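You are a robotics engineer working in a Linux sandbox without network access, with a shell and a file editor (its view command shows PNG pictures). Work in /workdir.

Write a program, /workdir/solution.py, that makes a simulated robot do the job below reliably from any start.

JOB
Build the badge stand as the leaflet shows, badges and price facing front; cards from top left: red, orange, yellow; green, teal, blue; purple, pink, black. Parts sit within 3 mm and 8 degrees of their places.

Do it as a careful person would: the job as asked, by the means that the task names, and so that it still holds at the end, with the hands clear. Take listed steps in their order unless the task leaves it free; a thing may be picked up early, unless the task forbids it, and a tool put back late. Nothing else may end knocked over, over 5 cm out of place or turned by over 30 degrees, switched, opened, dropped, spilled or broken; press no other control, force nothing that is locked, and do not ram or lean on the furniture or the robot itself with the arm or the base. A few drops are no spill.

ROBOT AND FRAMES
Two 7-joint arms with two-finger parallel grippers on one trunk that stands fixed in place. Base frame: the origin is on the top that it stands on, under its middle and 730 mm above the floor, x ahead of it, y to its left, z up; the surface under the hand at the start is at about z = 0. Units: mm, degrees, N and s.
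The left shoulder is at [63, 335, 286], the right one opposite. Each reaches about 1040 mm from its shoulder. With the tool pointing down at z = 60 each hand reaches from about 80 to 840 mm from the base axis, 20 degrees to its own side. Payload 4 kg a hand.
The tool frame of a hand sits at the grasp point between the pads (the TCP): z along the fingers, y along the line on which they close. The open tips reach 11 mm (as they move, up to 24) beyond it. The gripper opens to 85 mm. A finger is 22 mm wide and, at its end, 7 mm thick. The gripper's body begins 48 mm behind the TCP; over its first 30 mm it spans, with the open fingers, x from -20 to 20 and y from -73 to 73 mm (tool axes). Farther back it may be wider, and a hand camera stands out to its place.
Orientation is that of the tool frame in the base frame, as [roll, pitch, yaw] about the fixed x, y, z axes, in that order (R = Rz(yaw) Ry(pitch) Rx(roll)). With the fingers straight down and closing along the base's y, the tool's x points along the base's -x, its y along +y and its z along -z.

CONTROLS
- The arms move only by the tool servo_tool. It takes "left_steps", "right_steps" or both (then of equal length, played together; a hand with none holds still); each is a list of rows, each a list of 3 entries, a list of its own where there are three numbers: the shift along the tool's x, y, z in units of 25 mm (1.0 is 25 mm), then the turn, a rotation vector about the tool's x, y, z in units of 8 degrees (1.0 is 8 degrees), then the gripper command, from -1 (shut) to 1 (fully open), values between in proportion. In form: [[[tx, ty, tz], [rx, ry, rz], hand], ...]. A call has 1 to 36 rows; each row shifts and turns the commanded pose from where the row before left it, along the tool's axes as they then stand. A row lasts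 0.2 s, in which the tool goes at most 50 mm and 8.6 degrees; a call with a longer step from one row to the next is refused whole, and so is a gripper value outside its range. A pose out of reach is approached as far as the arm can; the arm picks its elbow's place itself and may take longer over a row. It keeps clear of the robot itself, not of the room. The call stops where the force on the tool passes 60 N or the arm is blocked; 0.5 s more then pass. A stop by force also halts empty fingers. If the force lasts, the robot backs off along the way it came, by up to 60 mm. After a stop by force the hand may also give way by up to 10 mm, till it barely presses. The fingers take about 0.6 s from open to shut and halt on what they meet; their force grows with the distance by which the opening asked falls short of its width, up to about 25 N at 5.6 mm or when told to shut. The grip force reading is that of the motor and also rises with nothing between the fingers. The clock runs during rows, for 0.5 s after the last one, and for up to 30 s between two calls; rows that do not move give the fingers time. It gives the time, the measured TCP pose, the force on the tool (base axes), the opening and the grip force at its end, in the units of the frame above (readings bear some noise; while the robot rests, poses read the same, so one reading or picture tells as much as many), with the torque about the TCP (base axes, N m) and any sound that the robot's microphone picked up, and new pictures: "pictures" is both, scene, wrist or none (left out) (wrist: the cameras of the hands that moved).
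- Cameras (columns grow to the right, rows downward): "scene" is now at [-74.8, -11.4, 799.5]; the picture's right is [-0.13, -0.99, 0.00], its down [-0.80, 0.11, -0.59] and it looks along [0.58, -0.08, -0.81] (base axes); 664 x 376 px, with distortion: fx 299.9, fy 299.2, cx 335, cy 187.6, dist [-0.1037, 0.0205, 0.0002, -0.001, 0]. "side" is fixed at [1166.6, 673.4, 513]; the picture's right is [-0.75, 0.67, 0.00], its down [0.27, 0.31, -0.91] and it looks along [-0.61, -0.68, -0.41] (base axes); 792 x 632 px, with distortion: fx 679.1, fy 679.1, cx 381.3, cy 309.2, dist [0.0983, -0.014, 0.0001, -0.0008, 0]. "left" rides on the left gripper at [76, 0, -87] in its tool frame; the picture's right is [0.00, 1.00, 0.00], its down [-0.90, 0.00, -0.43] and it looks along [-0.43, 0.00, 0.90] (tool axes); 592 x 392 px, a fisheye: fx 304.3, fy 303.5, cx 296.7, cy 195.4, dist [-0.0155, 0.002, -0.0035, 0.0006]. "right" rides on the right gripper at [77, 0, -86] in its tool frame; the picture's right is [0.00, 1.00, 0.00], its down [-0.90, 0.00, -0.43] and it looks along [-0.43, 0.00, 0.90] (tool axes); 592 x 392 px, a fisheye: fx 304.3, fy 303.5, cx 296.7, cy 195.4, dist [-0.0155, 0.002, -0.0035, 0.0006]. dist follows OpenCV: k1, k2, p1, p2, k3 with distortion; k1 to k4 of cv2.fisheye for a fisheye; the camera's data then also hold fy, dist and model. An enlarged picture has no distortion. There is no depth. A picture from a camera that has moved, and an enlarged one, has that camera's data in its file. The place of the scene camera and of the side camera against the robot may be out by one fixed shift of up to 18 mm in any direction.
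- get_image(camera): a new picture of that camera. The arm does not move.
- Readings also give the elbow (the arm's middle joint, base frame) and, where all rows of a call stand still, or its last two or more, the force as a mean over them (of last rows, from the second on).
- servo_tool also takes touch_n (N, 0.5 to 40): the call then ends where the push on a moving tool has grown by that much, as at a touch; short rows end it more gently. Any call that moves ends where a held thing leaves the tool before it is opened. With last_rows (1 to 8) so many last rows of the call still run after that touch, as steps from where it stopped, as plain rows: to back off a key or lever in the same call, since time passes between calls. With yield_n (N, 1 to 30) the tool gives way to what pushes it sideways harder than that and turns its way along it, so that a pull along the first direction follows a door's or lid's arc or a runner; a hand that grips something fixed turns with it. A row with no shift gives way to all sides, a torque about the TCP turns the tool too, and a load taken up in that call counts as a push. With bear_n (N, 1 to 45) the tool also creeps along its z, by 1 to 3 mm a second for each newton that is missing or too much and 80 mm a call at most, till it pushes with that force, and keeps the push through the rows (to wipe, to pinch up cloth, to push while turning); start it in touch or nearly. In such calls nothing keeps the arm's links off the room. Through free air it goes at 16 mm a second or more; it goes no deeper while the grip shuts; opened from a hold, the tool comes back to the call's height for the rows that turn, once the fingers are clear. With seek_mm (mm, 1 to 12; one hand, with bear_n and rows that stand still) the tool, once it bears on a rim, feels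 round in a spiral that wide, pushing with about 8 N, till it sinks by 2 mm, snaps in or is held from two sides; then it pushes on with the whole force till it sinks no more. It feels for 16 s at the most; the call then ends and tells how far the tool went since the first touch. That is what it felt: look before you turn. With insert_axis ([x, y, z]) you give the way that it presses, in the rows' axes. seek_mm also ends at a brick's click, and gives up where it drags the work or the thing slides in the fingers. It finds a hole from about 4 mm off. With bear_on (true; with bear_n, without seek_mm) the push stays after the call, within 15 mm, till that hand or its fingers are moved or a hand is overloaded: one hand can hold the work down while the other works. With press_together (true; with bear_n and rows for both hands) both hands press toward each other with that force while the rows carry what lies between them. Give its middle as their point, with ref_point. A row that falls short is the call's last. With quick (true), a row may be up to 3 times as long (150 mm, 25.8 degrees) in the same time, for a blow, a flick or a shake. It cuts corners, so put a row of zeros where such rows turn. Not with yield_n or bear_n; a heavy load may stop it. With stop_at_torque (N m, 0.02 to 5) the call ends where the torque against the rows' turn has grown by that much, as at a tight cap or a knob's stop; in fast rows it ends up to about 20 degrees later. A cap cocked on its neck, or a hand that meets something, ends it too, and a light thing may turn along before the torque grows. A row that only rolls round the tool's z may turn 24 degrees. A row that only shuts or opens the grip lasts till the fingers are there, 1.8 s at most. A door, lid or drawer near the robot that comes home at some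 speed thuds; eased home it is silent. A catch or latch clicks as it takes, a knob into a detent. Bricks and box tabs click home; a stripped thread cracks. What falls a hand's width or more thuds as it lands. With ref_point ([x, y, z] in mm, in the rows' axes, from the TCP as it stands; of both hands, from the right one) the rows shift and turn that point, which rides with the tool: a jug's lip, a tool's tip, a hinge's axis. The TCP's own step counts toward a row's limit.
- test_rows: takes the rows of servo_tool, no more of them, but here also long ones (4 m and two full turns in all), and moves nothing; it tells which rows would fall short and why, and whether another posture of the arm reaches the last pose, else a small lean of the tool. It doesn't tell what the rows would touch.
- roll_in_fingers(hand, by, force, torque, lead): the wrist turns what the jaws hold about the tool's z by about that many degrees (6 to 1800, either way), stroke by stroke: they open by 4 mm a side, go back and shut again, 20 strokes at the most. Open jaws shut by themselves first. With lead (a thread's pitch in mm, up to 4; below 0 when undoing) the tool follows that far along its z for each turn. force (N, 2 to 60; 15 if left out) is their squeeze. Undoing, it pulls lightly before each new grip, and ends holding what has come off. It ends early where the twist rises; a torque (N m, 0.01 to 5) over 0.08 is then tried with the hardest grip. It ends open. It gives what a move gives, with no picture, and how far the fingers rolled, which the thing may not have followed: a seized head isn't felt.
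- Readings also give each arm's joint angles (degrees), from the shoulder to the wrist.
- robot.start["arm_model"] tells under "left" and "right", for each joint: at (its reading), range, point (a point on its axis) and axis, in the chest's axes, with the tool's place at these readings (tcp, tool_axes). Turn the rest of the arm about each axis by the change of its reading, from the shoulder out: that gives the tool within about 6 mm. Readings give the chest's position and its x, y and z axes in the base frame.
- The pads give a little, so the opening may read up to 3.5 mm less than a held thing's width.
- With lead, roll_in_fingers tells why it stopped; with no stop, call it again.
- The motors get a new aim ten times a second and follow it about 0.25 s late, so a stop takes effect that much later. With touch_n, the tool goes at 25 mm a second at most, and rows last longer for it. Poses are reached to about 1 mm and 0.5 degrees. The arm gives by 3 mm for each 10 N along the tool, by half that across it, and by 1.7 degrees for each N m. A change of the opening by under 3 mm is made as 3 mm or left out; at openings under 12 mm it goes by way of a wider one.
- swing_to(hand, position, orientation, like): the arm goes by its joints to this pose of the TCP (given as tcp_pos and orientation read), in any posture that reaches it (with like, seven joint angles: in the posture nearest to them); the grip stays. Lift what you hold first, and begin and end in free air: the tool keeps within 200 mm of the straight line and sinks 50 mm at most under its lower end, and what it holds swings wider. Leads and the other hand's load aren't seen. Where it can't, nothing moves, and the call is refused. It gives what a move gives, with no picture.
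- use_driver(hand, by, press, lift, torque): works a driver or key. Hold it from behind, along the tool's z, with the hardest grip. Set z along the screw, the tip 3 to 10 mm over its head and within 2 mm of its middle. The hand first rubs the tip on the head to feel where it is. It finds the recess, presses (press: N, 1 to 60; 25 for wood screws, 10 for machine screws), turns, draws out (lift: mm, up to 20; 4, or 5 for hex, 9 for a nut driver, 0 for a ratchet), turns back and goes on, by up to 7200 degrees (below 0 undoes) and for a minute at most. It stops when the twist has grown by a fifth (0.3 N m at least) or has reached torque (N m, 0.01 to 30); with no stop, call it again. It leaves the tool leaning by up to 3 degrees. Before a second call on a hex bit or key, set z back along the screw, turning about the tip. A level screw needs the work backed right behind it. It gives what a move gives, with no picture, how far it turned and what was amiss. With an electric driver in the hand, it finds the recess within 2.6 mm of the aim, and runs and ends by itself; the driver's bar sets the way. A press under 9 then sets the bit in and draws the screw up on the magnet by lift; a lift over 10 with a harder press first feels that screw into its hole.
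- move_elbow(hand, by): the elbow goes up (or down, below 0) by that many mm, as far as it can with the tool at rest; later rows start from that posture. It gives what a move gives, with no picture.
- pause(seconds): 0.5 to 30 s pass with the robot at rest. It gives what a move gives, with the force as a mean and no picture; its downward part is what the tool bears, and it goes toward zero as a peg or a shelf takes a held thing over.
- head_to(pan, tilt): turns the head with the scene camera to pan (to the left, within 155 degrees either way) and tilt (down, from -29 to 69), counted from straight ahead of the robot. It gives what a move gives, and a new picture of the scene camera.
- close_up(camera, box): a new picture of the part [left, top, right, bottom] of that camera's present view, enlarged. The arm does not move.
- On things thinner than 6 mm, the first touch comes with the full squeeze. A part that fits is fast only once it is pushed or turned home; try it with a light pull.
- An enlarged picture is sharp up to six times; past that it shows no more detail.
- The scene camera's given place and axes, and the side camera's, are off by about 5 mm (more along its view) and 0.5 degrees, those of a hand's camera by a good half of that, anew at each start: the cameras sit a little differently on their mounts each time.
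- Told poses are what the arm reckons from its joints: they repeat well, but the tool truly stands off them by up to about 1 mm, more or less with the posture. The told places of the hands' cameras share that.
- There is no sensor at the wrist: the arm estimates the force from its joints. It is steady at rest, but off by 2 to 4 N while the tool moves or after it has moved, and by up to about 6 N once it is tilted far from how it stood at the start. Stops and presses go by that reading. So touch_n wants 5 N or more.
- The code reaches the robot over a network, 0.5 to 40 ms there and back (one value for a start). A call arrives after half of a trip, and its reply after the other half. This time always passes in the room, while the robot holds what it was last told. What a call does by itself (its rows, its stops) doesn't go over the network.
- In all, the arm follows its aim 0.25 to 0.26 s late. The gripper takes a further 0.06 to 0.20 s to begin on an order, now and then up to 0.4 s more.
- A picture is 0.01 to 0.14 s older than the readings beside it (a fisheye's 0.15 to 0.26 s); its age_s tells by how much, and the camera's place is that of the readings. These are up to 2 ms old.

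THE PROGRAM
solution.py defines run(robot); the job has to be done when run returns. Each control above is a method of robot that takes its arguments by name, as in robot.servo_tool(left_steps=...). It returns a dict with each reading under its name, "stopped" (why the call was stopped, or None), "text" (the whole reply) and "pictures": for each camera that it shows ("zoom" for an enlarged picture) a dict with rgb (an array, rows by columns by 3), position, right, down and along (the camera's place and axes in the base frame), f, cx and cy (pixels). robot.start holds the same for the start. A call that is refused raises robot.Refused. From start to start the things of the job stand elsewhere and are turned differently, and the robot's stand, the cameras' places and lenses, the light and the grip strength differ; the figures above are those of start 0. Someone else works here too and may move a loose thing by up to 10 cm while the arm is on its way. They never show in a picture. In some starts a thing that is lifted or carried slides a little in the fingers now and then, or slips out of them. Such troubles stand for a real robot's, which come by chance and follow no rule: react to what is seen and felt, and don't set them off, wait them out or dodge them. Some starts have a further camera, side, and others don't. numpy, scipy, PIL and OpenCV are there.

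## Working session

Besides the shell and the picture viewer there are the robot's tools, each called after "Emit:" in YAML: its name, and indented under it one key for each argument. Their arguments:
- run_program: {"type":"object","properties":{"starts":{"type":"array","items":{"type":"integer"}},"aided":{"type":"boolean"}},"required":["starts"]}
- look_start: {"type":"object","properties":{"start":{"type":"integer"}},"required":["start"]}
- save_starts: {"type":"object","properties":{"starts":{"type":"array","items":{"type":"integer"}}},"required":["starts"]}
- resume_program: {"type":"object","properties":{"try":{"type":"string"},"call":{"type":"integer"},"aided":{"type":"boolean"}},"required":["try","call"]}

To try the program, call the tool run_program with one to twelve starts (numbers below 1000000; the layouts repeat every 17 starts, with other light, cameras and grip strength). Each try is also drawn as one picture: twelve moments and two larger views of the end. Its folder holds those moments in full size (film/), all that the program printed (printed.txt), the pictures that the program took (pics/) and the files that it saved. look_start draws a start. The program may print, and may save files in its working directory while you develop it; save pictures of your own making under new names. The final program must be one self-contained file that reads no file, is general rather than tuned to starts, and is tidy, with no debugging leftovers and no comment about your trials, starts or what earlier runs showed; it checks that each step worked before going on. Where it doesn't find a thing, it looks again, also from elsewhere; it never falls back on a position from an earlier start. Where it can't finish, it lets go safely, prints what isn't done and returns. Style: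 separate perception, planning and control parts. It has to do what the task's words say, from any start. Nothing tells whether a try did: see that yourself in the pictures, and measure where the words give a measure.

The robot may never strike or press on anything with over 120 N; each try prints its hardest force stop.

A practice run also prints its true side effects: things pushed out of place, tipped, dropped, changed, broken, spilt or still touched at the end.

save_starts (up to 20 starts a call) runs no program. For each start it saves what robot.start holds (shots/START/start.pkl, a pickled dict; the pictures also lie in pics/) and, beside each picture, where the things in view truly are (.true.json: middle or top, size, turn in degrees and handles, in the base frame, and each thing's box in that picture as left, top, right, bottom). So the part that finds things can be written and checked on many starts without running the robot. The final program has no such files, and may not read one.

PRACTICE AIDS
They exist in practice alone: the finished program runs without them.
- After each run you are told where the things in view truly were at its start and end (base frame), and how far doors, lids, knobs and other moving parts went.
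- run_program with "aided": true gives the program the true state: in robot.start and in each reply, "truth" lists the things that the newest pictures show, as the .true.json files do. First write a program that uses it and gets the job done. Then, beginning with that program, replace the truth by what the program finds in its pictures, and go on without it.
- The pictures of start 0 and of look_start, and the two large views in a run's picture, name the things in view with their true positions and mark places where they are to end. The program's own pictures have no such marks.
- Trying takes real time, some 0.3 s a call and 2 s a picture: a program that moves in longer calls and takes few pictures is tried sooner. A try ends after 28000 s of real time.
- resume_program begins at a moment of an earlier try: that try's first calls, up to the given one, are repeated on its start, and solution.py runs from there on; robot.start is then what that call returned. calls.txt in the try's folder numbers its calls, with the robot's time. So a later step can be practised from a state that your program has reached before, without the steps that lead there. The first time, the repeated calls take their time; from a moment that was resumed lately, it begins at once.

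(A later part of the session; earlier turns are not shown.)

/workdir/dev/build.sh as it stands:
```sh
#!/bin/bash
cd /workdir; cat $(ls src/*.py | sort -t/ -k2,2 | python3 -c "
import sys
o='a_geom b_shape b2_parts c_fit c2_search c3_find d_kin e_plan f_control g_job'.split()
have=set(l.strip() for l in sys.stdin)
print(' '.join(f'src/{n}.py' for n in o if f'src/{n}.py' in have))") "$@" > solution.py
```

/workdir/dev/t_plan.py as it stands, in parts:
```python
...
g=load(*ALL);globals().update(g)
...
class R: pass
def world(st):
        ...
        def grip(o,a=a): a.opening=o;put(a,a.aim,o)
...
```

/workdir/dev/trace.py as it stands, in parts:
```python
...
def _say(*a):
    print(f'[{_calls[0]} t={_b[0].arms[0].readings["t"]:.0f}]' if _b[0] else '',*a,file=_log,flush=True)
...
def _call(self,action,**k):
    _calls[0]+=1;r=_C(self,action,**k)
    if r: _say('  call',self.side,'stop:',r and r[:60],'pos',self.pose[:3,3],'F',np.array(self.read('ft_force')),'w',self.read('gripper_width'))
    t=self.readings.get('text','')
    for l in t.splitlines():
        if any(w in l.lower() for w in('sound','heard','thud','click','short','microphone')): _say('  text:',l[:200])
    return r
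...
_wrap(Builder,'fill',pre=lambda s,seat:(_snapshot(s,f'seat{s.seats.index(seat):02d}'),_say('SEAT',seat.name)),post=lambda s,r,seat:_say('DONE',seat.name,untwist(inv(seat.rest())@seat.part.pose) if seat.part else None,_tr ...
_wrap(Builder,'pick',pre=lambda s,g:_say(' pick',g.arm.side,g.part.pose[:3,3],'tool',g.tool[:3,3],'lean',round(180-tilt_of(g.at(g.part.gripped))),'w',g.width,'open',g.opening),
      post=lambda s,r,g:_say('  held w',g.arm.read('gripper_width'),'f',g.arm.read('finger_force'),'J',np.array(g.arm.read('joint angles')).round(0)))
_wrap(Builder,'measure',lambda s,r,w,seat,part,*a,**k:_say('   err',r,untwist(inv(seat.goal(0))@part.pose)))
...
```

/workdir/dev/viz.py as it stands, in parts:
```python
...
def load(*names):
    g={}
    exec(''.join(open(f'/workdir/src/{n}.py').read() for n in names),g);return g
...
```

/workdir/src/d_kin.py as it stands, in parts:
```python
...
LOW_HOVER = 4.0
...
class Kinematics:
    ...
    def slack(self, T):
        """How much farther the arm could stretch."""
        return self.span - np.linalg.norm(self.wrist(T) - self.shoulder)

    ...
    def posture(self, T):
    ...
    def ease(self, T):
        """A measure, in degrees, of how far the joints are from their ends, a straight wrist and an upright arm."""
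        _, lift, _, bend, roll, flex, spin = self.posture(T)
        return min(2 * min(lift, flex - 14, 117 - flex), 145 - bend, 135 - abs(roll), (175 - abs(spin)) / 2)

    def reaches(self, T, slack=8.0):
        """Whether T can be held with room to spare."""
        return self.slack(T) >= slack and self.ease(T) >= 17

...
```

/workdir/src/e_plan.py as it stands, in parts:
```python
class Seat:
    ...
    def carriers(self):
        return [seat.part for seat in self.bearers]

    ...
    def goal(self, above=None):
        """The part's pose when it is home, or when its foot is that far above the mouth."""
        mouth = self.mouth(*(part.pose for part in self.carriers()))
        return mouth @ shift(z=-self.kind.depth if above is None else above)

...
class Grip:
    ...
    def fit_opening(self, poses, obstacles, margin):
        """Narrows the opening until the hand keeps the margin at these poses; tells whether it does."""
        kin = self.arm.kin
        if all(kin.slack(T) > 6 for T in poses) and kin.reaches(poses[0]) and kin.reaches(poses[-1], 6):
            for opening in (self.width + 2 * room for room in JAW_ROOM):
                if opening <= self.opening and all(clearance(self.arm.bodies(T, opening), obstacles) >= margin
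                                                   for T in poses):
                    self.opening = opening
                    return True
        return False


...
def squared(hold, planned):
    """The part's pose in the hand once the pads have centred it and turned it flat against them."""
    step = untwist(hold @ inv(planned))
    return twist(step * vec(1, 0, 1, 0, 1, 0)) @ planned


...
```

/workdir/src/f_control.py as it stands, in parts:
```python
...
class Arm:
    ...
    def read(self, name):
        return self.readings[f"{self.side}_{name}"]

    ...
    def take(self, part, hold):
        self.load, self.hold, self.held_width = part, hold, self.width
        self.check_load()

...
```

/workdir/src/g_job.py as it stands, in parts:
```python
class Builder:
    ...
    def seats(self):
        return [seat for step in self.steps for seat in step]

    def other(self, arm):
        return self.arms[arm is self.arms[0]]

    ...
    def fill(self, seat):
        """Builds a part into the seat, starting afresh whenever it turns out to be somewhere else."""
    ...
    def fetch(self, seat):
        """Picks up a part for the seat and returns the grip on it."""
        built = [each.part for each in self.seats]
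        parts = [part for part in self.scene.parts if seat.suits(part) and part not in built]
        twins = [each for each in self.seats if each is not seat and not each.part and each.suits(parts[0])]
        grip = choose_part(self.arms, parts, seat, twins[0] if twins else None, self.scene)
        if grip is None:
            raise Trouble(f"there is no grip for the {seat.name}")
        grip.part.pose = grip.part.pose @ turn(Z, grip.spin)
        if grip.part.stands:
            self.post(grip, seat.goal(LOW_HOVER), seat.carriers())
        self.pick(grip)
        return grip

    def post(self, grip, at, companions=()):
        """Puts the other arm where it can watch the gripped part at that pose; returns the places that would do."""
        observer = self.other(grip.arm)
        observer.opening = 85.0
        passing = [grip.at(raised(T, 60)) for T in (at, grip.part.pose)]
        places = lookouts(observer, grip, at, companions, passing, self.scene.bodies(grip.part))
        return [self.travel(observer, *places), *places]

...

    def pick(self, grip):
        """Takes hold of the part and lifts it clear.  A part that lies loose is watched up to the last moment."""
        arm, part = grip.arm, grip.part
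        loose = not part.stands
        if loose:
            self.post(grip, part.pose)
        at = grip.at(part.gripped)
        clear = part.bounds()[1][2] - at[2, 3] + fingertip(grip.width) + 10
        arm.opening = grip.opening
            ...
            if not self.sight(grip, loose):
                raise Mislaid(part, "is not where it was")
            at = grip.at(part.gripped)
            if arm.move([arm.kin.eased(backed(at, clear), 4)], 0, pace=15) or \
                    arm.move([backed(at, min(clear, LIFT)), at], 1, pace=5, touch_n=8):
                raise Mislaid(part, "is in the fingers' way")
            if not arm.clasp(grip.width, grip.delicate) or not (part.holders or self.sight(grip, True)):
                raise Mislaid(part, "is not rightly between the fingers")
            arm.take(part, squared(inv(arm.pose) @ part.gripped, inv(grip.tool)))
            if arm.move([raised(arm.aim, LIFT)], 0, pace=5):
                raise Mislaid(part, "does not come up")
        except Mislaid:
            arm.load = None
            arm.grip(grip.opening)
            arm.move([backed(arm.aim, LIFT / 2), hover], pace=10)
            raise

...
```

```bash
cd /workdir && python3 - <<'E'
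p='src/d_kin.py';s=open(p).read()
s=s.replace('''    def reaches(self, T, slack=8.0):
        """Whether T can be held with room to spare."""
        return self.slack(T) >= slack and self.ease(T) >= 17''','''    def reaches(self, T, slack=8.0, ease=17.0):
        """Whether T can be held with room to spare."""
        return self.slack(T) >= slack and self.ease(T) >= ease''')
open(p,'w').write(s)
p='src/e_plan.py';s=open(p).read()
s=s.replace('''        kin = self.arm.kin
        if all(kin.slack(T) > 6 for T in poses) and kin.reaches(poses[0]) and kin.reaches(poses[-1], 6):
''','''        if all(self.arm.kin.reaches(T, 6, 5 * margin) for T in poses):
''')
open(p,'w').write(s)
E
cat > /tmp/t.py <<'E'
import sys;sys.path.insert(0,'dev')
from t_plan import *
for st in (15,4,9):
  b=world(st);S=b.scene
  R0=b.reach
  def reach(arm,*goals,**k):
    a0=arm.aim
    r=R0(arm,*goals,**k)
    if r is None: print('NOREACH',arm.side,a0[:3,3],arm.kin.posture(a0),[(g[:3,3],arm.kin.posture(g)) for g in goals],arm.load and arm.load.name,'other',b.other(arm).aim[:3,3])
    return r
  b.reach=reach
  for seat in b.seats[:5]: b.fill(seat);print(seat.name,b.note)
E
python3 /tmp/t.py
```

```text
left cheek left   tool=[-51.6  -0.   87. ] lean=45 hd=180 | look [133.6 -77.1 198.9] 150 doubt 0.58
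right cheek left   tool=[-46.9  -0.   88.8] lean=25 hd=0 | look [ -89.7 -246.3  198.5] 70 doubt 0.79
low rail right  tool=[-66.    0.   28.3] lean=0 hd=90 | look [ 67.2 184.7 152.7] -110 doubt 0.53
middle rail right  tool=[-0.   0.  28.3] lean=0 hd=-90 | look [-210.6  251.   244.4] -50 doubt 0.69
top rail right  tool=[-0.   0.  28.3] lean=0 hd=-90 | look [112.1 307.9 244.4] -110 doubt 0.81
left cheek left   tool=[-42.9   0.   88. ] lean=10 hd=0 | look [ -89.7 -246.3  198.5] 70 doubt 0.78
right cheek left   tool=[-40.   -0.   86.4] lean=0 hd=180 | look [ -89.7 -246.3  198.5] 70 doubt 0.63
low rail right  tool=[-0.   0.  28.3] lean=0 hd=-90 | look [-210.6  251.   244.4] -50 doubt 0.69
middle rail right  tool=[-0.   0.  28.3] lean=0 hd=-90 | look [112.1 307.9 244.4] -110 doubt 0.83
top rail right  tool=[-0.   0.  28.3] lean=0 hd=-90 | look [112.1 307.9 244.4] -110 doubt 0.81
left cheek right  tool=[-35.7  -0.   88.4] lean=15 hd=180 | look [ -0.  262.1 198.5] -90 doubt 0.61
right cheek left   tool=[-40.   -0.   86.4] lean=0 hd=180 | look [  60.5 -196.   195.8] 180 doubt 0.71
low rail right  tool=[-0.   0.  28.3] lean=0 hd=-90 | look [-210.6  251.   244.4] -50 doubt 0.69
middle rail right  tool=[-45.    0.   28.3] lean=0 hd=90 | look [126.4 150.6 152.7] -130 doubt 0.52
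NOREACH left [613.6  78.9 202.8] [  9.4  62.    0.   34.4 -32.5 102.7 -61.3] [(array([587.4, 216.6, 324.6]), array([ -5.6,  42. ,   0. ,  53.2, -34. , 101. , -66.2])), (array([592.2, 230. , 287.2]), array([  1.8,  36.9,   0. ,  60.4, -16.6,  88.4, -70.5])), (array([514. , 243.8, 287.2]), array([ -0.2,  21.5,   0. ,  86. , -18.3,  73.3, -84.4])), (array([514. , 229.5, 324.6]), array([-10.3,  23. ,   0. ,  86.1, -37.3,  81. , -70.3])), (array([620.3, 307. , 344.6]), array([ -5.7,  42.4,   0. ,  39.7, -16.3, 105.1, -67.6])), (array([514. , 325.7, 344.6]), array([-10.4,  20.9,   0. ,  76.3, -17.2,  86.3, -77.9])), (array([480., 400., 330.]), array([ -8.8,  15.8,   0. ,  83.5,   0. ,  80.6, -81.2]))] None other [514.   15.  153.3]
SWING
top rail right  tool=[-0.   0.  28.3] lean=0 hd=-90 | look [112.1 307.9 244.4] -110 doubt 0.81
```

```bash
cd /workdir && python3 - <<'E'
p='src/g_job.py';s=open(p).read()
s=s.replace('''        if grip.part.stands:
            self.post(grip, seat.goal(LOW_HOVER), seat.carriers())
        self.pick(grip)
''','''        self.pick(grip, seat)
''')
s=s.replace('def pick(self, grip):','def pick(self, grip, seat):')
s=s.replace('''            arm.take(part, squared(''','''            self.post(grip, seat.goal(LOW_HOVER), seat.carriers())
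            arm.take(part, squared(''')
open(p,'w').write(s)
p='dev/trace.py';s=open(p).read()
s=s.replace("pre=lambda s,g:_say(' pick'","pre=lambda s,g,*a:_say(' pick'").replace("post=lambda s,r,g:_say('  held","post=lambda s,r,g,*a:_say('  held")
s=s.replace("    if r: _say('  call'","    if 'by' in k or 'like' in k: _say('  ELBOW' if 'by' in k else '  SWING',self.side,np.array(self.read('joint angles')).round(0),self.kin.posture(self.pose).round(0))\n    if r: _say('  call'")
open(p,'w').write(s)
E
(python3 dev/t_plan.py 15 4 9 > /tmp/a.txt &  python3 dev/t_plan.py 14 13 7 > /tmp/b.txt; wait); grep -c doubt /tmp/a.txt /tmp/b.txt; grep -h "TROUBLE\|SWING" /tmp/a.txt /tmp/b.txt; dev/build.sh dev/trace.py
```

```text
/tmp/a.txt:54
/tmp/b.txt:54
```

Emit:
run_program:
  starts: [17,18,19,21,22,23,24,26,28,30,31,32]
  aided: true

```text
start 17: the program ran to its end; ended at 359 s after 162 calls; force stops 0; side effects: none; picture: runs/014_start17/film.png
truly, at the start (base frame, mm): stepped cheek middle [725.0, -45.0, 57.0], turned 90.0 degrees; stepped cheek middle [725.0, 125.0, 57.0], turned 90.0 degrees; plain rail middle [575.0, -157.0, 20.0], turned 180.0 degrees; plain rail middle [575.0, -267.0, 20.0], turned 180.0 degrees; drilled rail middle [575.0, -212.0, 20.0], turned 180.0 degrees; dowel post middle [725.0, 255.0, 61.0], turned 90.0 degrees; dowel post middle [725.0, 325.0, 61.0], turned 90.0 degrees; header sign middle [575.0, -322.0, 30.0], turned 180.0 degrees; price slate middle [660.0, 320.0, 25.0], turned 90.0 degrees; red badge card middle [563.0, 220.0, 44.0], turned 90.0 degrees; orange badge card middle [663.0, 220.0, 44.0], turned 90.0 degrees; yellow badge card middle [463.0, 320.0, 44.0], turned 90.0 degrees; green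 badge card middle [613.0, 220.0, 44.0], turned 90.0 degrees; teal badge card middle [513.0, 220.0, 44.0], turned 90.0 degrees; blue badge card middle [513.0, 320.0, 44.0], turned 90.0 degrees; purple badge card middle [463.0, 220.0, 44.0], turned 90.0 degrees
truly, at the end (base frame, mm): stepped cheek middle [560.0, -83.0, 66.0], turned -180.0 degrees; stepped cheek middle [560.0, 113.0, 66.0], turned -180.0 degrees; plain rail middle [560.0, 15.0, 83.0], turned 90.0 degrees; plain rail middle [606.0, 16.0, 53.0], turned 90.0 degrees; drilled rail middle [563.0, -281.0, 20.0], turned 176.0 degrees; dowel post middle [725.0, 255.0, 61.0], turned 90.0 degrees; dowel post middle [725.0, 325.0, 61.0], turned 90.0 degrees; header sign middle [575.0, -322.0, 30.0], turned 180.0 degrees; price slate middle [660.0, 320.0, 25.0], turned 90.0 degrees; red badge card middle [564.0, 220.0, 44.0], turned 90.0 degrees; orange badge card middle [664.0, 220.0, 44.0], turned 90.0 degrees; yellow badge card middle [464.0, 320.0, 44.0], turned 90.0 degrees; green badge card middle [614.0, 220.0, 44.0], turned 90.0 degrees; teal badge card middle [514.0, 220.0, 44.0], turned 90.0 degrees; blue badge card middle [514.0, 320.0, 44.0], turned 90.0 degrees; purple badge card middle [464.0, 220.0, 44.0], turned 90.0 degrees
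the drilled rail is not where it was; looking for it
there is no grip for the top rail

start 18: the program ran to its end; ended at 751 s after 432 calls; force stops 0; side effects: none; picture: runs/014_start18/film.png
truly, at the start (base frame, mm): stepped cheek middle [725.0, -45.0, 57.0], turned 90.0 degrees; stepped cheek middle [725.0, 125.0, 57.0], turned 90.0 degrees; plain rail middle [575.0, -157.0, 20.0], turned 180.0 degrees; plain rail middle [575.0, -267.0, 20.0], turned 180.0 degrees; drilled rail middle [575.0, -212.0, 20.0], turned 180.0 degrees; dowel post middle [725.0, 255.0, 61.0], turned 90.0 degrees; dowel post middle [725.0, 325.0, 61.0], turned 90.0 degrees; header sign middle [575.0, -322.0, 30.0], turned 180.0 degrees; price slate middle [660.0, 320.0, 25.0], turned 90.0 degrees; red badge card middle [563.0, 220.0, 44.0], turned 90.0 degrees; orange badge card middle [663.0, 220.0, 44.0], turned 90.0 degrees; yellow badge card middle [463.0, 320.0, 44.0], turned 90.0 degrees; green badge card middle [613.0, 220.0, 44.0], turned 90.0 degrees; teal badge card middle [513.0, 220.0, 44.0], turned 90.0 degrees; blue badge card middle [513.0, 320.0, 44.0], turned 90.0 degrees; purple badge card middle [463.0, 220.0, 44.0], turned 90.0 degrees
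truly, at the end (base frame, mm): stepped cheek middle [561.0, 113.0, 66.0], turned 180.0 degrees; stepped cheek middle [559.0, -83.0, 66.0], turned 180.0 degrees; plain rail middle [606.0, 15.0, 53.0], turned 89.0 degrees; plain rail middle [559.0, 15.0, 83.0], turned -90.0 degrees; drilled rail middle [513.0, 15.0, 113.0], turned -90.0 degrees; dowel post middle [514.0, 129.0, 160.0], turned 89.0 degrees; dowel post middle [512.0, -98.0, 160.0], turned 90.0 degrees; header sign middle [513.0, 16.0, 217.0], turned -90.0 degrees; price slate middle [645.0, 16.0, 36.0], turned 90.0 degrees; red badge card middle [519.0, -46.0, 148.0], turned 90.0 degrees; orange badge card middle [519.0, 16.0, 148.0], turned 90.0 degrees; yellow badge card middle [519.0, 77.0, 148.0], turned 90.0 degrees; green badge card middle [565.0, -47.0, 118.0], turned 90.0 degrees; teal badge card middle [565.0, 15.0, 118.0], turned 90.0 degrees; blue badge card middle [565.0, 77.0, 118.0], turned 90.0 degrees; purple badge card middle [611.0, -48.0, 88.0], turned 89.0 degrees

start 19: the program ran to its end; ended at 370 s after 142 calls; force stops 0; side effects: none; picture: runs/014_start19/film.png
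truly, at the start (base frame, mm): stepped cheek middle [725.0, -45.0, 57.0], turned 90.0 degrees; stepped cheek middle [725.0, 125.0, 57.0], turned 90.0 degrees; plain rail middle [575.0, -157.0, 20.0], turned 180.0 degrees; plain rail middle [575.0, -267.0, 20.0], turned 180.0 degrees; drilled rail middle [575.0, -212.0, 20.0], turned 180.0 degrees; dowel post middle [725.0, 255.0, 61.0], turned 90.0 degrees; dowel post middle [725.0, 325.0, 61.0], turned 90.0 degrees; header sign middle [575.0, -322.0, 30.0], turned 180.0 degrees; price slate middle [660.0, 320.0, 25.0], turned 90.0 degrees; red badge card middle [563.0, 220.0, 44.0], turned 90.0 degrees; orange badge card middle [663.0, 220.0, 44.0], turned 90.0 degrees; yellow badge card middle [463.0, 320.0, 44.0], turned 90.0 degrees; green badge card middle [613.0, 220.0, 44.0], turned 90.0 degrees; teal badge card middle [513.0, 220.0, 44.0], turned 90.0 degrees; blue badge card middle [513.0, 320.0, 44.0], turned 90.0 degrees; purple badge card middle [463.0, 220.0, 44.0], turned 90.0 degrees
truly, at the end (base frame, mm): stepped cheek middle [663.0, -62.0, 30.0], turned 94.0 degrees; stepped cheek middle [725.0, 125.0, 57.0], turned 90.0 degrees; plain rail middle [575.0, -157.0, 20.0], turned 180.0 degrees; plain rail middle [575.0, -267.0, 20.0], turned 180.0 degrees; drilled rail middle [575.0, -212.0, 20.0], turned 180.0 degrees; dowel post middle [725.0, 255.0, 61.0], turned 90.0 degrees; dowel post middle [725.0, 325.0, 61.0], turned 90.0 degrees; header sign middle [575.0, -322.0, 30.0], turned 180.0 degrees; price slate middle [660.0, 320.0, 25.0], turned 90.0 degrees; red badge card middle [564.0, 220.0, 44.0], turned 90.0 degrees; orange badge card middle [664.0, 220.0, 44.0], turned 90.0 degrees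; yellow badge card middle [464.0, 320.0, 44.0], turned 90.0 degrees; green badge card middle [614.0, 220.0, 44.0], turned 90.0 degrees; teal badge card middle [514.0, 220.0, 44.0], turned 90.0 degrees; blue badge card middle [514.0, 320.0, 44.0], turned 90.0 degrees; purple badge card middle [464.0, 220.0, 44.0], turned 90.0 degrees
the cheek slipped out of the fingers; looking for it
the cheek is not to be seen

start 21: the program ran to its end; ended at 922 s after 531 calls; force stops 0; side effects: none; picture: runs/014_start21/film.png
truly, at the start (base frame, mm): stepped cheek middle [725.0, -45.0, 57.0], turned 90.0 degrees; stepped cheek middle [725.0, 125.0, 57.0], turned 90.0 degrees; plain rail middle [575.0, -157.0, 20.0], turned 180.0 degrees; plain rail middle [575.0, -267.0, 20.0], turned 180.0 degrees; drilled rail middle [575.0, -212.0, 20.0], turned 180.0 degrees; dowel post middle [725.0, 255.0, 61.0], turned 90.0 degrees; dowel post middle [725.0, 325.0, 61.0], turned 90.0 degrees; header sign middle [639.0, -325.0, 30.0], turned 7.0 degrees; price slate middle [660.0, 320.0, 25.0], turned 90.0 degrees; red badge card middle [563.0, 220.0, 44.0], turned 90.0 degrees; orange badge card middle [663.0, 220.0, 44.0], turned 90.0 degrees; yellow badge card middle [463.0, 320.0, 44.0], turned 90.0 degrees; green badge card middle [613.0, 220.0, 44.0], turned 90.0 degrees; teal badge card middle [513.0, 220.0, 44.0], turned 90.0 degrees; blue badge card middle [513.0, 320.0, 44.0], turned 90.0 degrees; purple badge card middle [463.0, 220.0, 44.0], turned 90.0 degrees
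truly, at the end (base frame, mm): stepped cheek middle [561.0, -83.0, 66.0], turned 180.0 degrees; stepped cheek middle [561.0, 113.0, 66.0], turned -180.0 degrees; plain rail middle [560.0, 15.0, 83.0], turned 90.0 degrees; plain rail middle [607.0, 15.0, 53.0], turned -90.0 degrees; drilled rail middle [515.0, 15.0, 113.0], turned 90.0 degrees; dowel post middle [514.0, -99.0, 160.0], turned 90.0 degrees; dowel post middle [515.0, 129.0, 160.0], turned 90.0 degrees; header sign middle [514.0, 15.0, 217.0], turned 90.0 degrees; price slate middle [645.0, 15.0, 36.0], turned 90.0 degrees; red badge card middle [520.0, -47.0, 148.0], turned 90.0 degrees; orange badge card middle [520.0, 15.0, 148.0], turned 90.0 degrees; yellow badge card middle [520.0, 77.0, 148.0], turned 90.0 degrees; green badge card middle [566.0, -47.0, 118.0], turned 90.0 degrees; teal badge card middle [566.0, 15.0, 118.0], turned 90.0 degrees; blue badge card middle [566.0, 77.0, 118.0], turned 90.0 degrees; purple badge card middle [612.0, -47.0, 88.0], turned 90.0 degrees
the plain rail slipped out of the fingers; looking for it
the drilled rail does not seem to sit right; looking for it

start 22: the program ran to its end; ended at 912 s after 489 calls; force stops 0; side effects: none; picture: runs/014_start22/film.png
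truly, at the start (base frame, mm): stepped cheek middle [725.0, -45.0, 57.0], turned 90.0 degrees; stepped cheek middle [725.0, 125.0, 57.0], turned 90.0 degrees; plain rail middle [575.0, -157.0, 20.0], turned 180.0 degrees; plain rail middle [575.0, -267.0, 20.0], turned 180.0 degrees; drilled rail middle [575.0, -212.0, 20.0], turned 180.0 degrees; dowel post middle [725.0, 255.0, 61.0], turned 90.0 degrees; dowel post middle [725.0, 325.0, 61.0], turned 90.0 degrees; header sign middle [575.0, -322.0, 30.0], turned 180.0 degrees; price slate middle [660.0, 320.0, 25.0], turned 90.0 degrees; red badge card middle [563.0, 220.0, 44.0], turned 90.0 degrees; orange badge card middle [663.0, 220.0, 44.0], turned 90.0 degrees; yellow badge card middle [463.0, 320.0, 44.0], turned 90.0 degrees; green badge card middle [613.0, 220.0, 44.0], turned 90.0 degrees; teal badge card middle [513.0, 220.0, 44.0], turned 90.0 degrees; blue badge card middle [513.0, 320.0, 44.0], turned 90.0 degrees; purple badge card middle [463.0, 220.0, 44.0], turned 90.0 degrees
truly, at the end (base frame, mm): stepped cheek middle [561.0, 113.0, 66.0], turned -180.0 degrees; stepped cheek middle [560.0, -83.0, 66.0], turned -180.0 degrees; plain rail middle [560.0, 15.0, 83.0], turned -90.0 degrees; plain rail middle [606.0, 15.0, 53.0], turned 90.0 degrees; drilled rail middle [514.0, 15.0, 113.0], turned -90.0 degrees; dowel post middle [725.0, 255.0, 61.0], turned 90.0 degrees; dowel post middle [725.0, 325.0, 61.0], turned 90.0 degrees; header sign middle [575.0, -322.0, 30.0], turned 180.0 degrees; price slate middle [660.0, 320.0, 25.0], turned 90.0 degrees; red badge card middle [519.0, -47.0, 148.0], turned 90.0 degrees; orange badge card middle [519.0, 16.0, 148.0], turned 90.0 degrees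; yellow badge card middle [520.0, 77.0, 148.0], turned 90.0 degrees; green badge card middle [565.0, -48.0, 118.0], turned 90.0 degrees; teal badge card middle [565.0, 15.0, 118.0], turned 90.0 degrees; blue badge card middle [566.0, 76.0, 118.0], turned 90.0 degrees; purple badge card middle [611.0, -48.0, 88.0], turned 90.0 degrees
the drilled rail is not where it was; looking for it
the dowel is not where it was; looking for it
the dowel is not where it was; looking for it
the dowel is not where it was; looking for it
the dowel is not to be seen

start 23: the program ran to its end; ended at 1047 s after 483 calls; force stops 0; side effects: none; picture: runs/014_start23/film.png
truly, at the start (base frame, mm): stepped cheek middle [725.0, -45.0, 57.0], turned 90.0 degrees; stepped cheek middle [725.0, 125.0, 57.0], turned 90.0 degrees; plain rail middle [575.0, -157.0, 20.0], turned 180.0 degrees; plain rail middle [575.0, -267.0, 20.0], turned 180.0 degrees; drilled rail middle [575.0, -212.0, 20.0], turned 180.0 degrees; dowel post middle [725.0, 255.0, 61.0], turned 90.0 degrees; dowel post middle [725.0, 325.0, 61.0], turned 90.0 degrees; header sign middle [575.0, -322.0, 30.0], turned 180.0 degrees; price slate middle [660.0, 320.0, 25.0], turned 90.0 degrees; red badge card middle [563.0, 220.0, 44.0], turned 90.0 degrees; orange badge card middle [663.0, 220.0, 44.0], turned 90.0 degrees; yellow badge card middle [463.0, 320.0, 44.0], turned 90.0 degrees; green badge card middle [613.0, 220.0, 44.0], turned 90.0 degrees; teal badge card middle [513.0, 220.0, 44.0], turned 90.0 degrees; blue badge card middle [513.0, 320.0, 44.0], turned 90.0 degrees; purple badge card middle [463.0, 220.0, 44.0], turned 90.0 degrees
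truly, at the end (base frame, mm): stepped cheek middle [559.0, -83.0, 66.0], turned -180.0 degrees; stepped cheek middle [560.0, 113.0, 66.0], turned 180.0 degrees; plain rail middle [606.0, 15.0, 53.0], turned -90.0 degrees; plain rail middle [721.0, -280.0, 20.0], turned 180.0 degrees; drilled rail middle [575.0, -212.0, 20.0], turned 180.0 degrees; dowel post middle [725.0, 255.0, 61.0], turned 90.0 degrees; dowel post middle [725.0, 325.0, 61.0], turned 90.0 degrees; header sign middle [575.0, -322.0, 30.0], turned 180.0 degrees; price slate middle [660.0, 320.0, 25.0], turned 90.0 degrees; red badge card middle [564.0, 220.0, 44.0], turned 90.0 degrees; orange badge card middle [664.0, 220.0, 44.0], turned 90.0 degrees; yellow badge card middle [464.0, 320.0, 44.0], turned 90.0 degrees; green badge card middle [614.0, 220.0, 44.0], turned 90.0 degrees; teal badge card middle [514.0, 220.0, 44.0], turned 90.0 degrees; blue badge card middle [514.0, 320.0, 44.0], turned 90.0 degrees; purple badge card middle [464.0, 220.0, 44.0], turned 90.0 degrees
the plain rail slipped out of the fingers; looking for it
the plain rail did not go in; looking for it
the plain rail is not where it was; looking for it
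the plain rail is not where it was; looking for it
the plain rail is not where it was; looking for it
the plain rail is not rightly between the fingers; looking for it
the plain rail is not rightly between the fingers; looking for it
the plain rail is not rightly between the fingers; looking for it
the middle rail could not be built in

start 24: the program ran to its end; ended at 1167 s after 651 calls; force stops 0; side effects: none; picture: runs/014_start24/film.png
truly, at the start (base frame, mm): stepped cheek middle [725.0, -45.0, 57.0], turned 90.0 degrees; stepped cheek middle [725.0, 125.0, 57.0], turned 90.0 degrees; plain rail middle [448.0, 48.0, 20.0], turned 89.0 degrees; plain rail middle [612.0, -264.0, 20.0], turned 4.0 degrees; drilled rail middle [575.0, -212.0, 20.0], turned 180.0 degrees; dowel post middle [725.0, 255.0, 61.0], turned 90.0 degrees; dowel post middle [725.0, 325.0, 61.0], turned 90.0 degrees; header sign middle [575.0, -322.0, 30.0], turned 180.0 degrees; price slate middle [660.0, 320.0, 25.0], turned 90.0 degrees; red badge card middle [563.0, 220.0, 44.0], turned 90.0 degrees; orange badge card middle [663.0, 220.0, 44.0], turned 90.0 degrees; yellow badge card middle [463.0, 320.0, 44.0], turned 90.0 degrees; green badge card middle [613.0, 220.0, 44.0], turned 90.0 degrees; teal badge card middle [513.0, 220.0, 44.0], turned 90.0 degrees; blue badge card middle [513.0, 320.0, 44.0], turned 90.0 degrees; purple badge card middle [463.0, 220.0, 44.0], turned 90.0 degrees
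truly, at the end (base frame, mm): stepped cheek middle [561.0, -83.0, 66.0], turned 180.0 degrees; stepped cheek middle [561.0, 113.0, 66.0], turned 180.0 degrees; plain rail middle [607.0, 15.0, 53.0], turned -90.0 degrees; plain rail middle [561.0, 15.0, 83.0], turned 90.0 degrees; drilled rail middle [514.0, 15.0, 113.0], turned 90.0 degrees; dowel post middle [514.0, 129.0, 160.0], turned 89.0 degrees; dowel post middle [514.0, -99.0, 160.0], turned 90.0 degrees; header sign middle [514.0, 16.0, 217.0], turned -90.0 degrees; price slate middle [632.0, 16.0, 31.0], turned 90.0 degrees; red badge card middle [520.0, -46.0, 148.0], turned 90.0 degrees; orange badge card middle [520.0, 16.0, 148.0], turned 90.0 degrees; yellow badge card middle [520.0, 77.0, 148.0], turned 90.0 degrees; green badge card middle [567.0, -47.0, 118.0], turned 90.0 degrees; teal badge card middle [567.0, 15.0, 118.0], turned 90.0 degrees; blue badge card middle [567.0, 77.0, 118.0], turned 90.0 degrees; purple badge card middle [613.0, -47.0, 88.0], turned 90.0 degrees
the cheek did not go in; looking for it
the price slate does not seem to sit right; looking for it
the price slate is not to be seen

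start 26: the program ran to its end; ended at 780 s after 442 calls; force stops 0; side effects: none; picture: runs/014_start26/film.png
truly, at the start (base frame, mm): stepped cheek middle [725.0, -45.0, 57.0], turned 90.0 degrees; stepped cheek middle [725.0, 125.0, 57.0], turned 90.0 degrees; plain rail middle [575.0, -157.0, 20.0], turned 180.0 degrees; plain rail middle [575.0, -267.0, 20.0], turned 180.0 degrees; drilled rail middle [575.0, -212.0, 20.0], turned 180.0 degrees; dowel post middle [725.0, 255.0, 61.0], turned 90.0 degrees; dowel post middle [725.0, 325.0, 61.0], turned 90.0 degrees; header sign middle [640.0, -322.0, 30.0], turned 176.0 degrees; price slate middle [660.0, 320.0, 25.0], turned 90.0 degrees; red badge card middle [563.0, 220.0, 44.0], turned 90.0 degrees; orange badge card middle [663.0, 220.0, 44.0], turned 90.0 degrees; yellow badge card middle [463.0, 320.0, 44.0], turned 90.0 degrees; green badge card middle [613.0, 220.0, 44.0], turned 90.0 degrees; teal badge card middle [513.0, 220.0, 44.0], turned 90.0 degrees; blue badge card middle [513.0, 320.0, 44.0], turned 90.0 degrees; purple badge card middle [463.0, 220.0, 44.0], turned 90.0 degrees
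truly, at the end (base frame, mm): stepped cheek middle [560.0, -83.0, 66.0], turned 180.0 degrees; stepped cheek middle [560.0, 113.0, 66.0], turned 180.0 degrees; plain rail middle [560.0, 15.0, 83.0], turned 90.0 degrees; plain rail middle [606.0, 15.0, 53.0], turned 90.0 degrees; drilled rail middle [514.0, 16.0, 113.0], turned 90.0 degrees; dowel post middle [725.0, 255.0, 61.0], turned 90.0 degrees; dowel post middle [725.0, 325.0, 61.0], turned 90.0 degrees; header sign middle [640.0, -322.0, 30.0], turned 176.0 degrees; price slate middle [660.0, 320.0, 25.0], turned 90.0 degrees; red badge card middle [519.0, -47.0, 148.0], turned 90.0 degrees; orange badge card middle [519.0, 16.0, 148.0], turned 90.0 degrees; yellow badge card middle [519.0, 77.0, 148.0], turned 90.0 degrees; green badge card middle [566.0, -48.0, 118.0], turned 90.0 degrees; teal badge card middle [566.0, 14.0, 118.0], turned 90.0 degrees; blue badge card middle [566.0, 76.0, 118.0], turned 90.0 degrees; purple badge card middle [611.0, -48.0, 88.0], turned 90.0 degrees
the dowel is not where it was; looking for it
the dowel is not to be seen

start 28: the program ran to its end; ended at 899 s after 488 calls; force stops 0; side effects: none; picture: runs/014_start28/film.png
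truly, at the start (base frame, mm): stepped cheek middle [725.0, -45.0, 57.0], turned 90.0 degrees; stepped cheek middle [725.0, 125.0, 57.0], turned 90.0 degrees; plain rail middle [575.0, -157.0, 20.0], turned 180.0 degrees; plain rail middle [575.0, -267.0, 20.0], turned 180.0 degrees; drilled rail middle [575.0, -212.0, 20.0], turned 180.0 degrees; dowel post middle [725.0, 255.0, 61.0], turned 90.0 degrees; dowel post middle [725.0, 325.0, 61.0], turned 90.0 degrees; header sign middle [593.0, -353.0, 30.0], turned -177.0 degrees; price slate middle [660.0, 320.0, 25.0], turned 90.0 degrees; red badge card middle [563.0, 220.0, 44.0], turned 90.0 degrees; orange badge card middle [663.0, 220.0, 44.0], turned 90.0 degrees; yellow badge card middle [463.0, 320.0, 44.0], turned 90.0 degrees; green badge card middle [613.0, 220.0, 44.0], turned 90.0 degrees; teal badge card middle [513.0, 220.0, 44.0], turned 90.0 degrees; blue badge card middle [513.0, 320.0, 44.0], turned 90.0 degrees; purple badge card middle [463.0, 220.0, 44.0], turned 90.0 degrees
truly, at the end (base frame, mm): stepped cheek middle [560.0, -83.0, 66.0], turned -180.0 degrees; stepped cheek middle [560.0, 113.0, 66.0], turned -180.0 degrees; plain rail middle [560.0, 15.0, 83.0], turned 90.0 degrees; plain rail middle [606.0, 15.0, 53.0], turned 90.0 degrees; drilled rail middle [514.0, 17.0, 118.0], turned -90.0 degrees; dowel post middle [725.0, 255.0, 61.0], turned 90.0 degrees; dowel post middle [725.0, 325.0, 61.0], turned 90.0 degrees; header sign middle [593.0, -353.0, 30.0], turned -177.0 degrees; price slate middle [660.0, 320.0, 25.0], turned 90.0 degrees; red badge card middle [519.0, -45.0, 153.0], turned 90.0 degrees; orange badge card middle [519.0, 16.0, 153.0], turned 90.0 degrees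; yellow badge card middle [519.0, 78.0, 153.0], turned 90.0 degrees; green badge card middle [566.0, -47.0, 118.0], turned 90.0 degrees; teal badge card middle [565.0, 15.0, 118.0], turned 90.0 degrees; blue badge card middle [565.0, 77.0, 118.0], turned 90.0 degrees; purple badge card middle [612.0, -46.0, 88.0], turned 90.0 degrees
the teal card is not where it was; looking for it
the pink card is not where it was; looking for it
the pink card does not seem to sit right; looking for it
the pink card is in the fingers' way; looking for it
the pink card is in the fingers' way; looking for it
the pink card is in the fingers' way; looking for it
the pink card is in the fingers' way; looking for it
the pink card could not be built in

start 30: the program ran to its end; ended at 1728 s after 986 calls; force stops 0; side effects: none; picture: runs/014_start30/film.png
truly, at the start (base frame, mm): stepped cheek middle [725.0, -45.0, 57.0], turned 90.0 degrees; stepped cheek middle [725.0, 125.0, 57.0], turned 90.0 degrees; plain rail middle [575.0, -157.0, 20.0], turned 180.0 degrees; plain rail middle [575.0, -267.0, 20.0], turned 180.0 degrees; drilled rail middle [575.0, -212.0, 20.0], turned 180.0 degrees; dowel post middle [725.0, 255.0, 61.0], turned 90.0 degrees; dowel post middle [725.0, 325.0, 61.0], turned 90.0 degrees; header sign middle [761.0, -144.0, 30.0], turned 91.0 degrees; price slate middle [660.0, 320.0, 25.0], turned 90.0 degrees; red badge card middle [563.0, 220.0, 44.0], turned 90.0 degrees; orange badge card middle [663.0, 220.0, 44.0], turned 90.0 degrees; yellow badge card middle [463.0, 320.0, 44.0], turned 90.0 degrees; green badge card middle [613.0, 220.0, 44.0], turned 90.0 degrees; teal badge card middle [513.0, 220.0, 44.0],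 turned 90.0 degrees; blue badge card middle [513.0, 320.0, 44.0], turned 90.0 degrees; purple badge card middle [463.0, 220.0, 44.0], turned 90.0 degrees
truly, at the end (base frame, mm): stepped cheek middle [561.0, 113.0, 66.0], turned 180.0 degrees; stepped cheek middle [561.0, -83.0, 66.0], turned 180.0 degrees; plain rail middle [560.0, 15.0, 83.0], turned -90.0 degrees; plain rail middle [607.0, 15.0, 53.0], turned 90.0 degrees; drilled rail middle [515.0, 16.0, 113.0], turned 90.0 degrees; dowel post middle [515.0, 130.0, 160.0], turned 90.0 degrees; dowel post middle [515.0, -98.0, 160.0], turned 91.0 degrees; header sign middle [602.0, -240.0, 30.0], turned 179.0 degrees; price slate middle [660.0, 320.0, 25.0], turned 90.0 degrees; red badge card middle [521.0, -45.0, 148.0], turned 90.0 degrees; orange badge card middle [521.0, 16.0, 148.0], turned 90.0 degrees; yellow badge card middle [521.0, 78.0, 148.0], turned 90.0 degrees; green badge card middle [566.0, -46.0, 118.0], turned 90.0 degrees; teal badge card middle [566.0, 15.0, 118.0], turned 90.0 degrees; blue badge card middle [566.0, 77.0, 118.0], turned 90.0 degrees; purple badge card middle [612.0, -47.0, 88.0], turned 90.0 degrees
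the pink card is not where it was; looking for it
the header did not go in; looking for it
the header did not go in; looking for it
the header did not go in; looking for it
the header did not go in; looking for it
the header did not go in; looking for it
the header did not go in; looking for it
the header could not be built in

start 31: the program ran to its end; ended at 798 s after 461 calls; force stops 0; side effects: none; picture: runs/014_start31/film.png
truly, at the start (base frame, mm): stepped cheek middle [675.0, -45.0, 57.0], turned 90.0 degrees; stepped cheek middle [675.0, 125.0, 57.0], turned 90.0 degrees; plain rail middle [568.0, -155.0, 20.0], turned -178.0 degrees; plain rail middle [548.0, -253.0, 20.0], turned -178.0 degrees; drilled rail middle [525.0, -212.0, 20.0], turned 180.0 degrees; dowel post middle [675.0, 255.0, 61.0], turned 90.0 degrees; dowel post middle [675.0, 325.0, 61.0], turned 90.0 degrees; header sign middle [487.0, -352.0, 30.0], turned 0.0 degrees; price slate middle [610.0, 320.0, 25.0], turned 90.0 degrees; red badge card middle [513.0, 220.0, 44.0], turned 90.0 degrees; orange badge card middle [613.0, 220.0, 44.0], turned 90.0 degrees; yellow badge card middle [413.0, 320.0, 44.0], turned 90.0 degrees; green badge card middle [563.0, 220.0, 44.0], turned 90.0 degrees; teal badge card middle [463.0, 220.0, 44.0], turned 90.0 degrees; blue badge card middle [463.0, 320.0, 44.0], turned 90.0 degrees; purple badge card middle [413.0, 220.0, 44.0], turned 90.0 degrees
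truly, at the end (base frame, mm): stepped cheek middle [510.0, 113.0, 66.0], turned 180.0 degrees; stepped cheek middle [511.0, -83.0, 66.0], turned 180.0 degrees; plain rail middle [510.0, 15.0, 83.0], turned 90.0 degrees; plain rail middle [557.0, 15.0, 53.0], turned -90.0 degrees; drilled rail middle [465.0, 15.0, 113.0], turned 90.0 degrees; dowel post middle [465.0, 129.0, 160.0], turned 90.0 degrees; dowel post middle [465.0, -99.0, 160.0], turned 90.0 degrees; header sign middle [465.0, 15.0, 217.0], turned -90.0 degrees; price slate middle [595.0, 15.0, 36.0], turned 90.0 degrees; red badge card middle [471.0, -47.0, 148.0], turned 90.0 degrees; orange badge card middle [471.0, 15.0, 148.0], turned 90.0 degrees; yellow badge card middle [470.0, 76.0, 148.0], turned 90.0 degrees; green badge card middle [516.0, -47.0, 118.0], turned 90.0 degrees; teal badge card middle [516.0, 14.0, 118.0], turned 90.0 degrees; blue badge card middle [515.0, 76.0, 118.0], turned 90.0 degrees; purple badge card middle [563.0, -48.0, 88.0], turned 90.0 degrees

start 32: the program ran to its end; ended at 845 s after 451 calls; force stops 0; side effects: none; picture: runs/014_start32/film.png
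truly, at the start (base frame, mm): stepped cheek middle [775.0, -45.0, 57.0], turned 90.0 degrees; stepped cheek middle [775.0, 125.0, 57.0], turned 90.0 degrees; plain rail middle [710.0, -366.0, 11.0], turned 0.0 degrees; plain rail middle [625.0, -267.0, 20.0], turned 180.0 degrees; drilled rail middle [625.0, -212.0, 20.0], turned 180.0 degrees; dowel post middle [775.0, 255.0, 61.0], turned 90.0 degrees; dowel post middle [775.0, 325.0, 61.0], turned 90.0 degrees; header sign middle [625.0, -322.0, 30.0], turned 180.0 degrees; price slate middle [710.0, 320.0, 25.0], turned 90.0 degrees; red badge card middle [613.0, 220.0, 44.0], turned 90.0 degrees; orange badge card middle [713.0, 220.0, 44.0], turned 90.0 degrees; yellow badge card middle [513.0, 320.0, 44.0], turned 90.0 degrees; green badge card middle [663.0, 220.0, 44.0], turned 90.0 degrees; teal badge card middle [563.0, 220.0, 44.0], turned 90.0 degrees; blue badge card middle [563.0, 320.0, 44.0], turned 90.0 degrees; purple badge card middle [513.0, 220.0, 44.0], turned 90.0 degrees
truly, at the end (base frame, mm): stepped cheek middle [611.0, -83.0, 66.0], turned -180.0 degrees; stepped cheek middle [611.0, 113.0, 66.0], turned -180.0 degrees; plain rail middle [657.0, 16.0, 53.0], turned -90.0 degrees; plain rail middle [611.0, 15.0, 83.0], turned -90.0 degrees; drilled rail middle [565.0, 15.0, 113.0], turned 90.0 degrees; dowel post middle [775.0, 255.0, 61.0], turned 90.0 degrees; dowel post middle [775.0, 325.0, 61.0], turned 90.0 degrees; header sign middle [625.0, -322.0, 30.0], turned 180.0 degrees; price slate middle [710.0, 320.0, 25.0], turned 90.0 degrees; red badge card middle [571.0, -47.0, 148.0], turned 90.0 degrees; orange badge card middle [571.0, 15.0, 148.0], turned 90.0 degrees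; yellow badge card middle [571.0, 76.0, 148.0], turned 90.0 degrees; green badge card middle [617.0, -47.0, 118.0], turned 90.0 degrees; teal badge card middle [617.0, 15.0, 118.0], turned 90.0 degrees; blue badge card middle [617.0, 77.0, 118.0], turned 90.0 degrees; purple badge card middle [663.0, -46.0, 88.0], turned 90.0 degrees
the purple card is not where it was; looking for it
the dowel is not where it was; looking for it
the dowel is not to be seen
```

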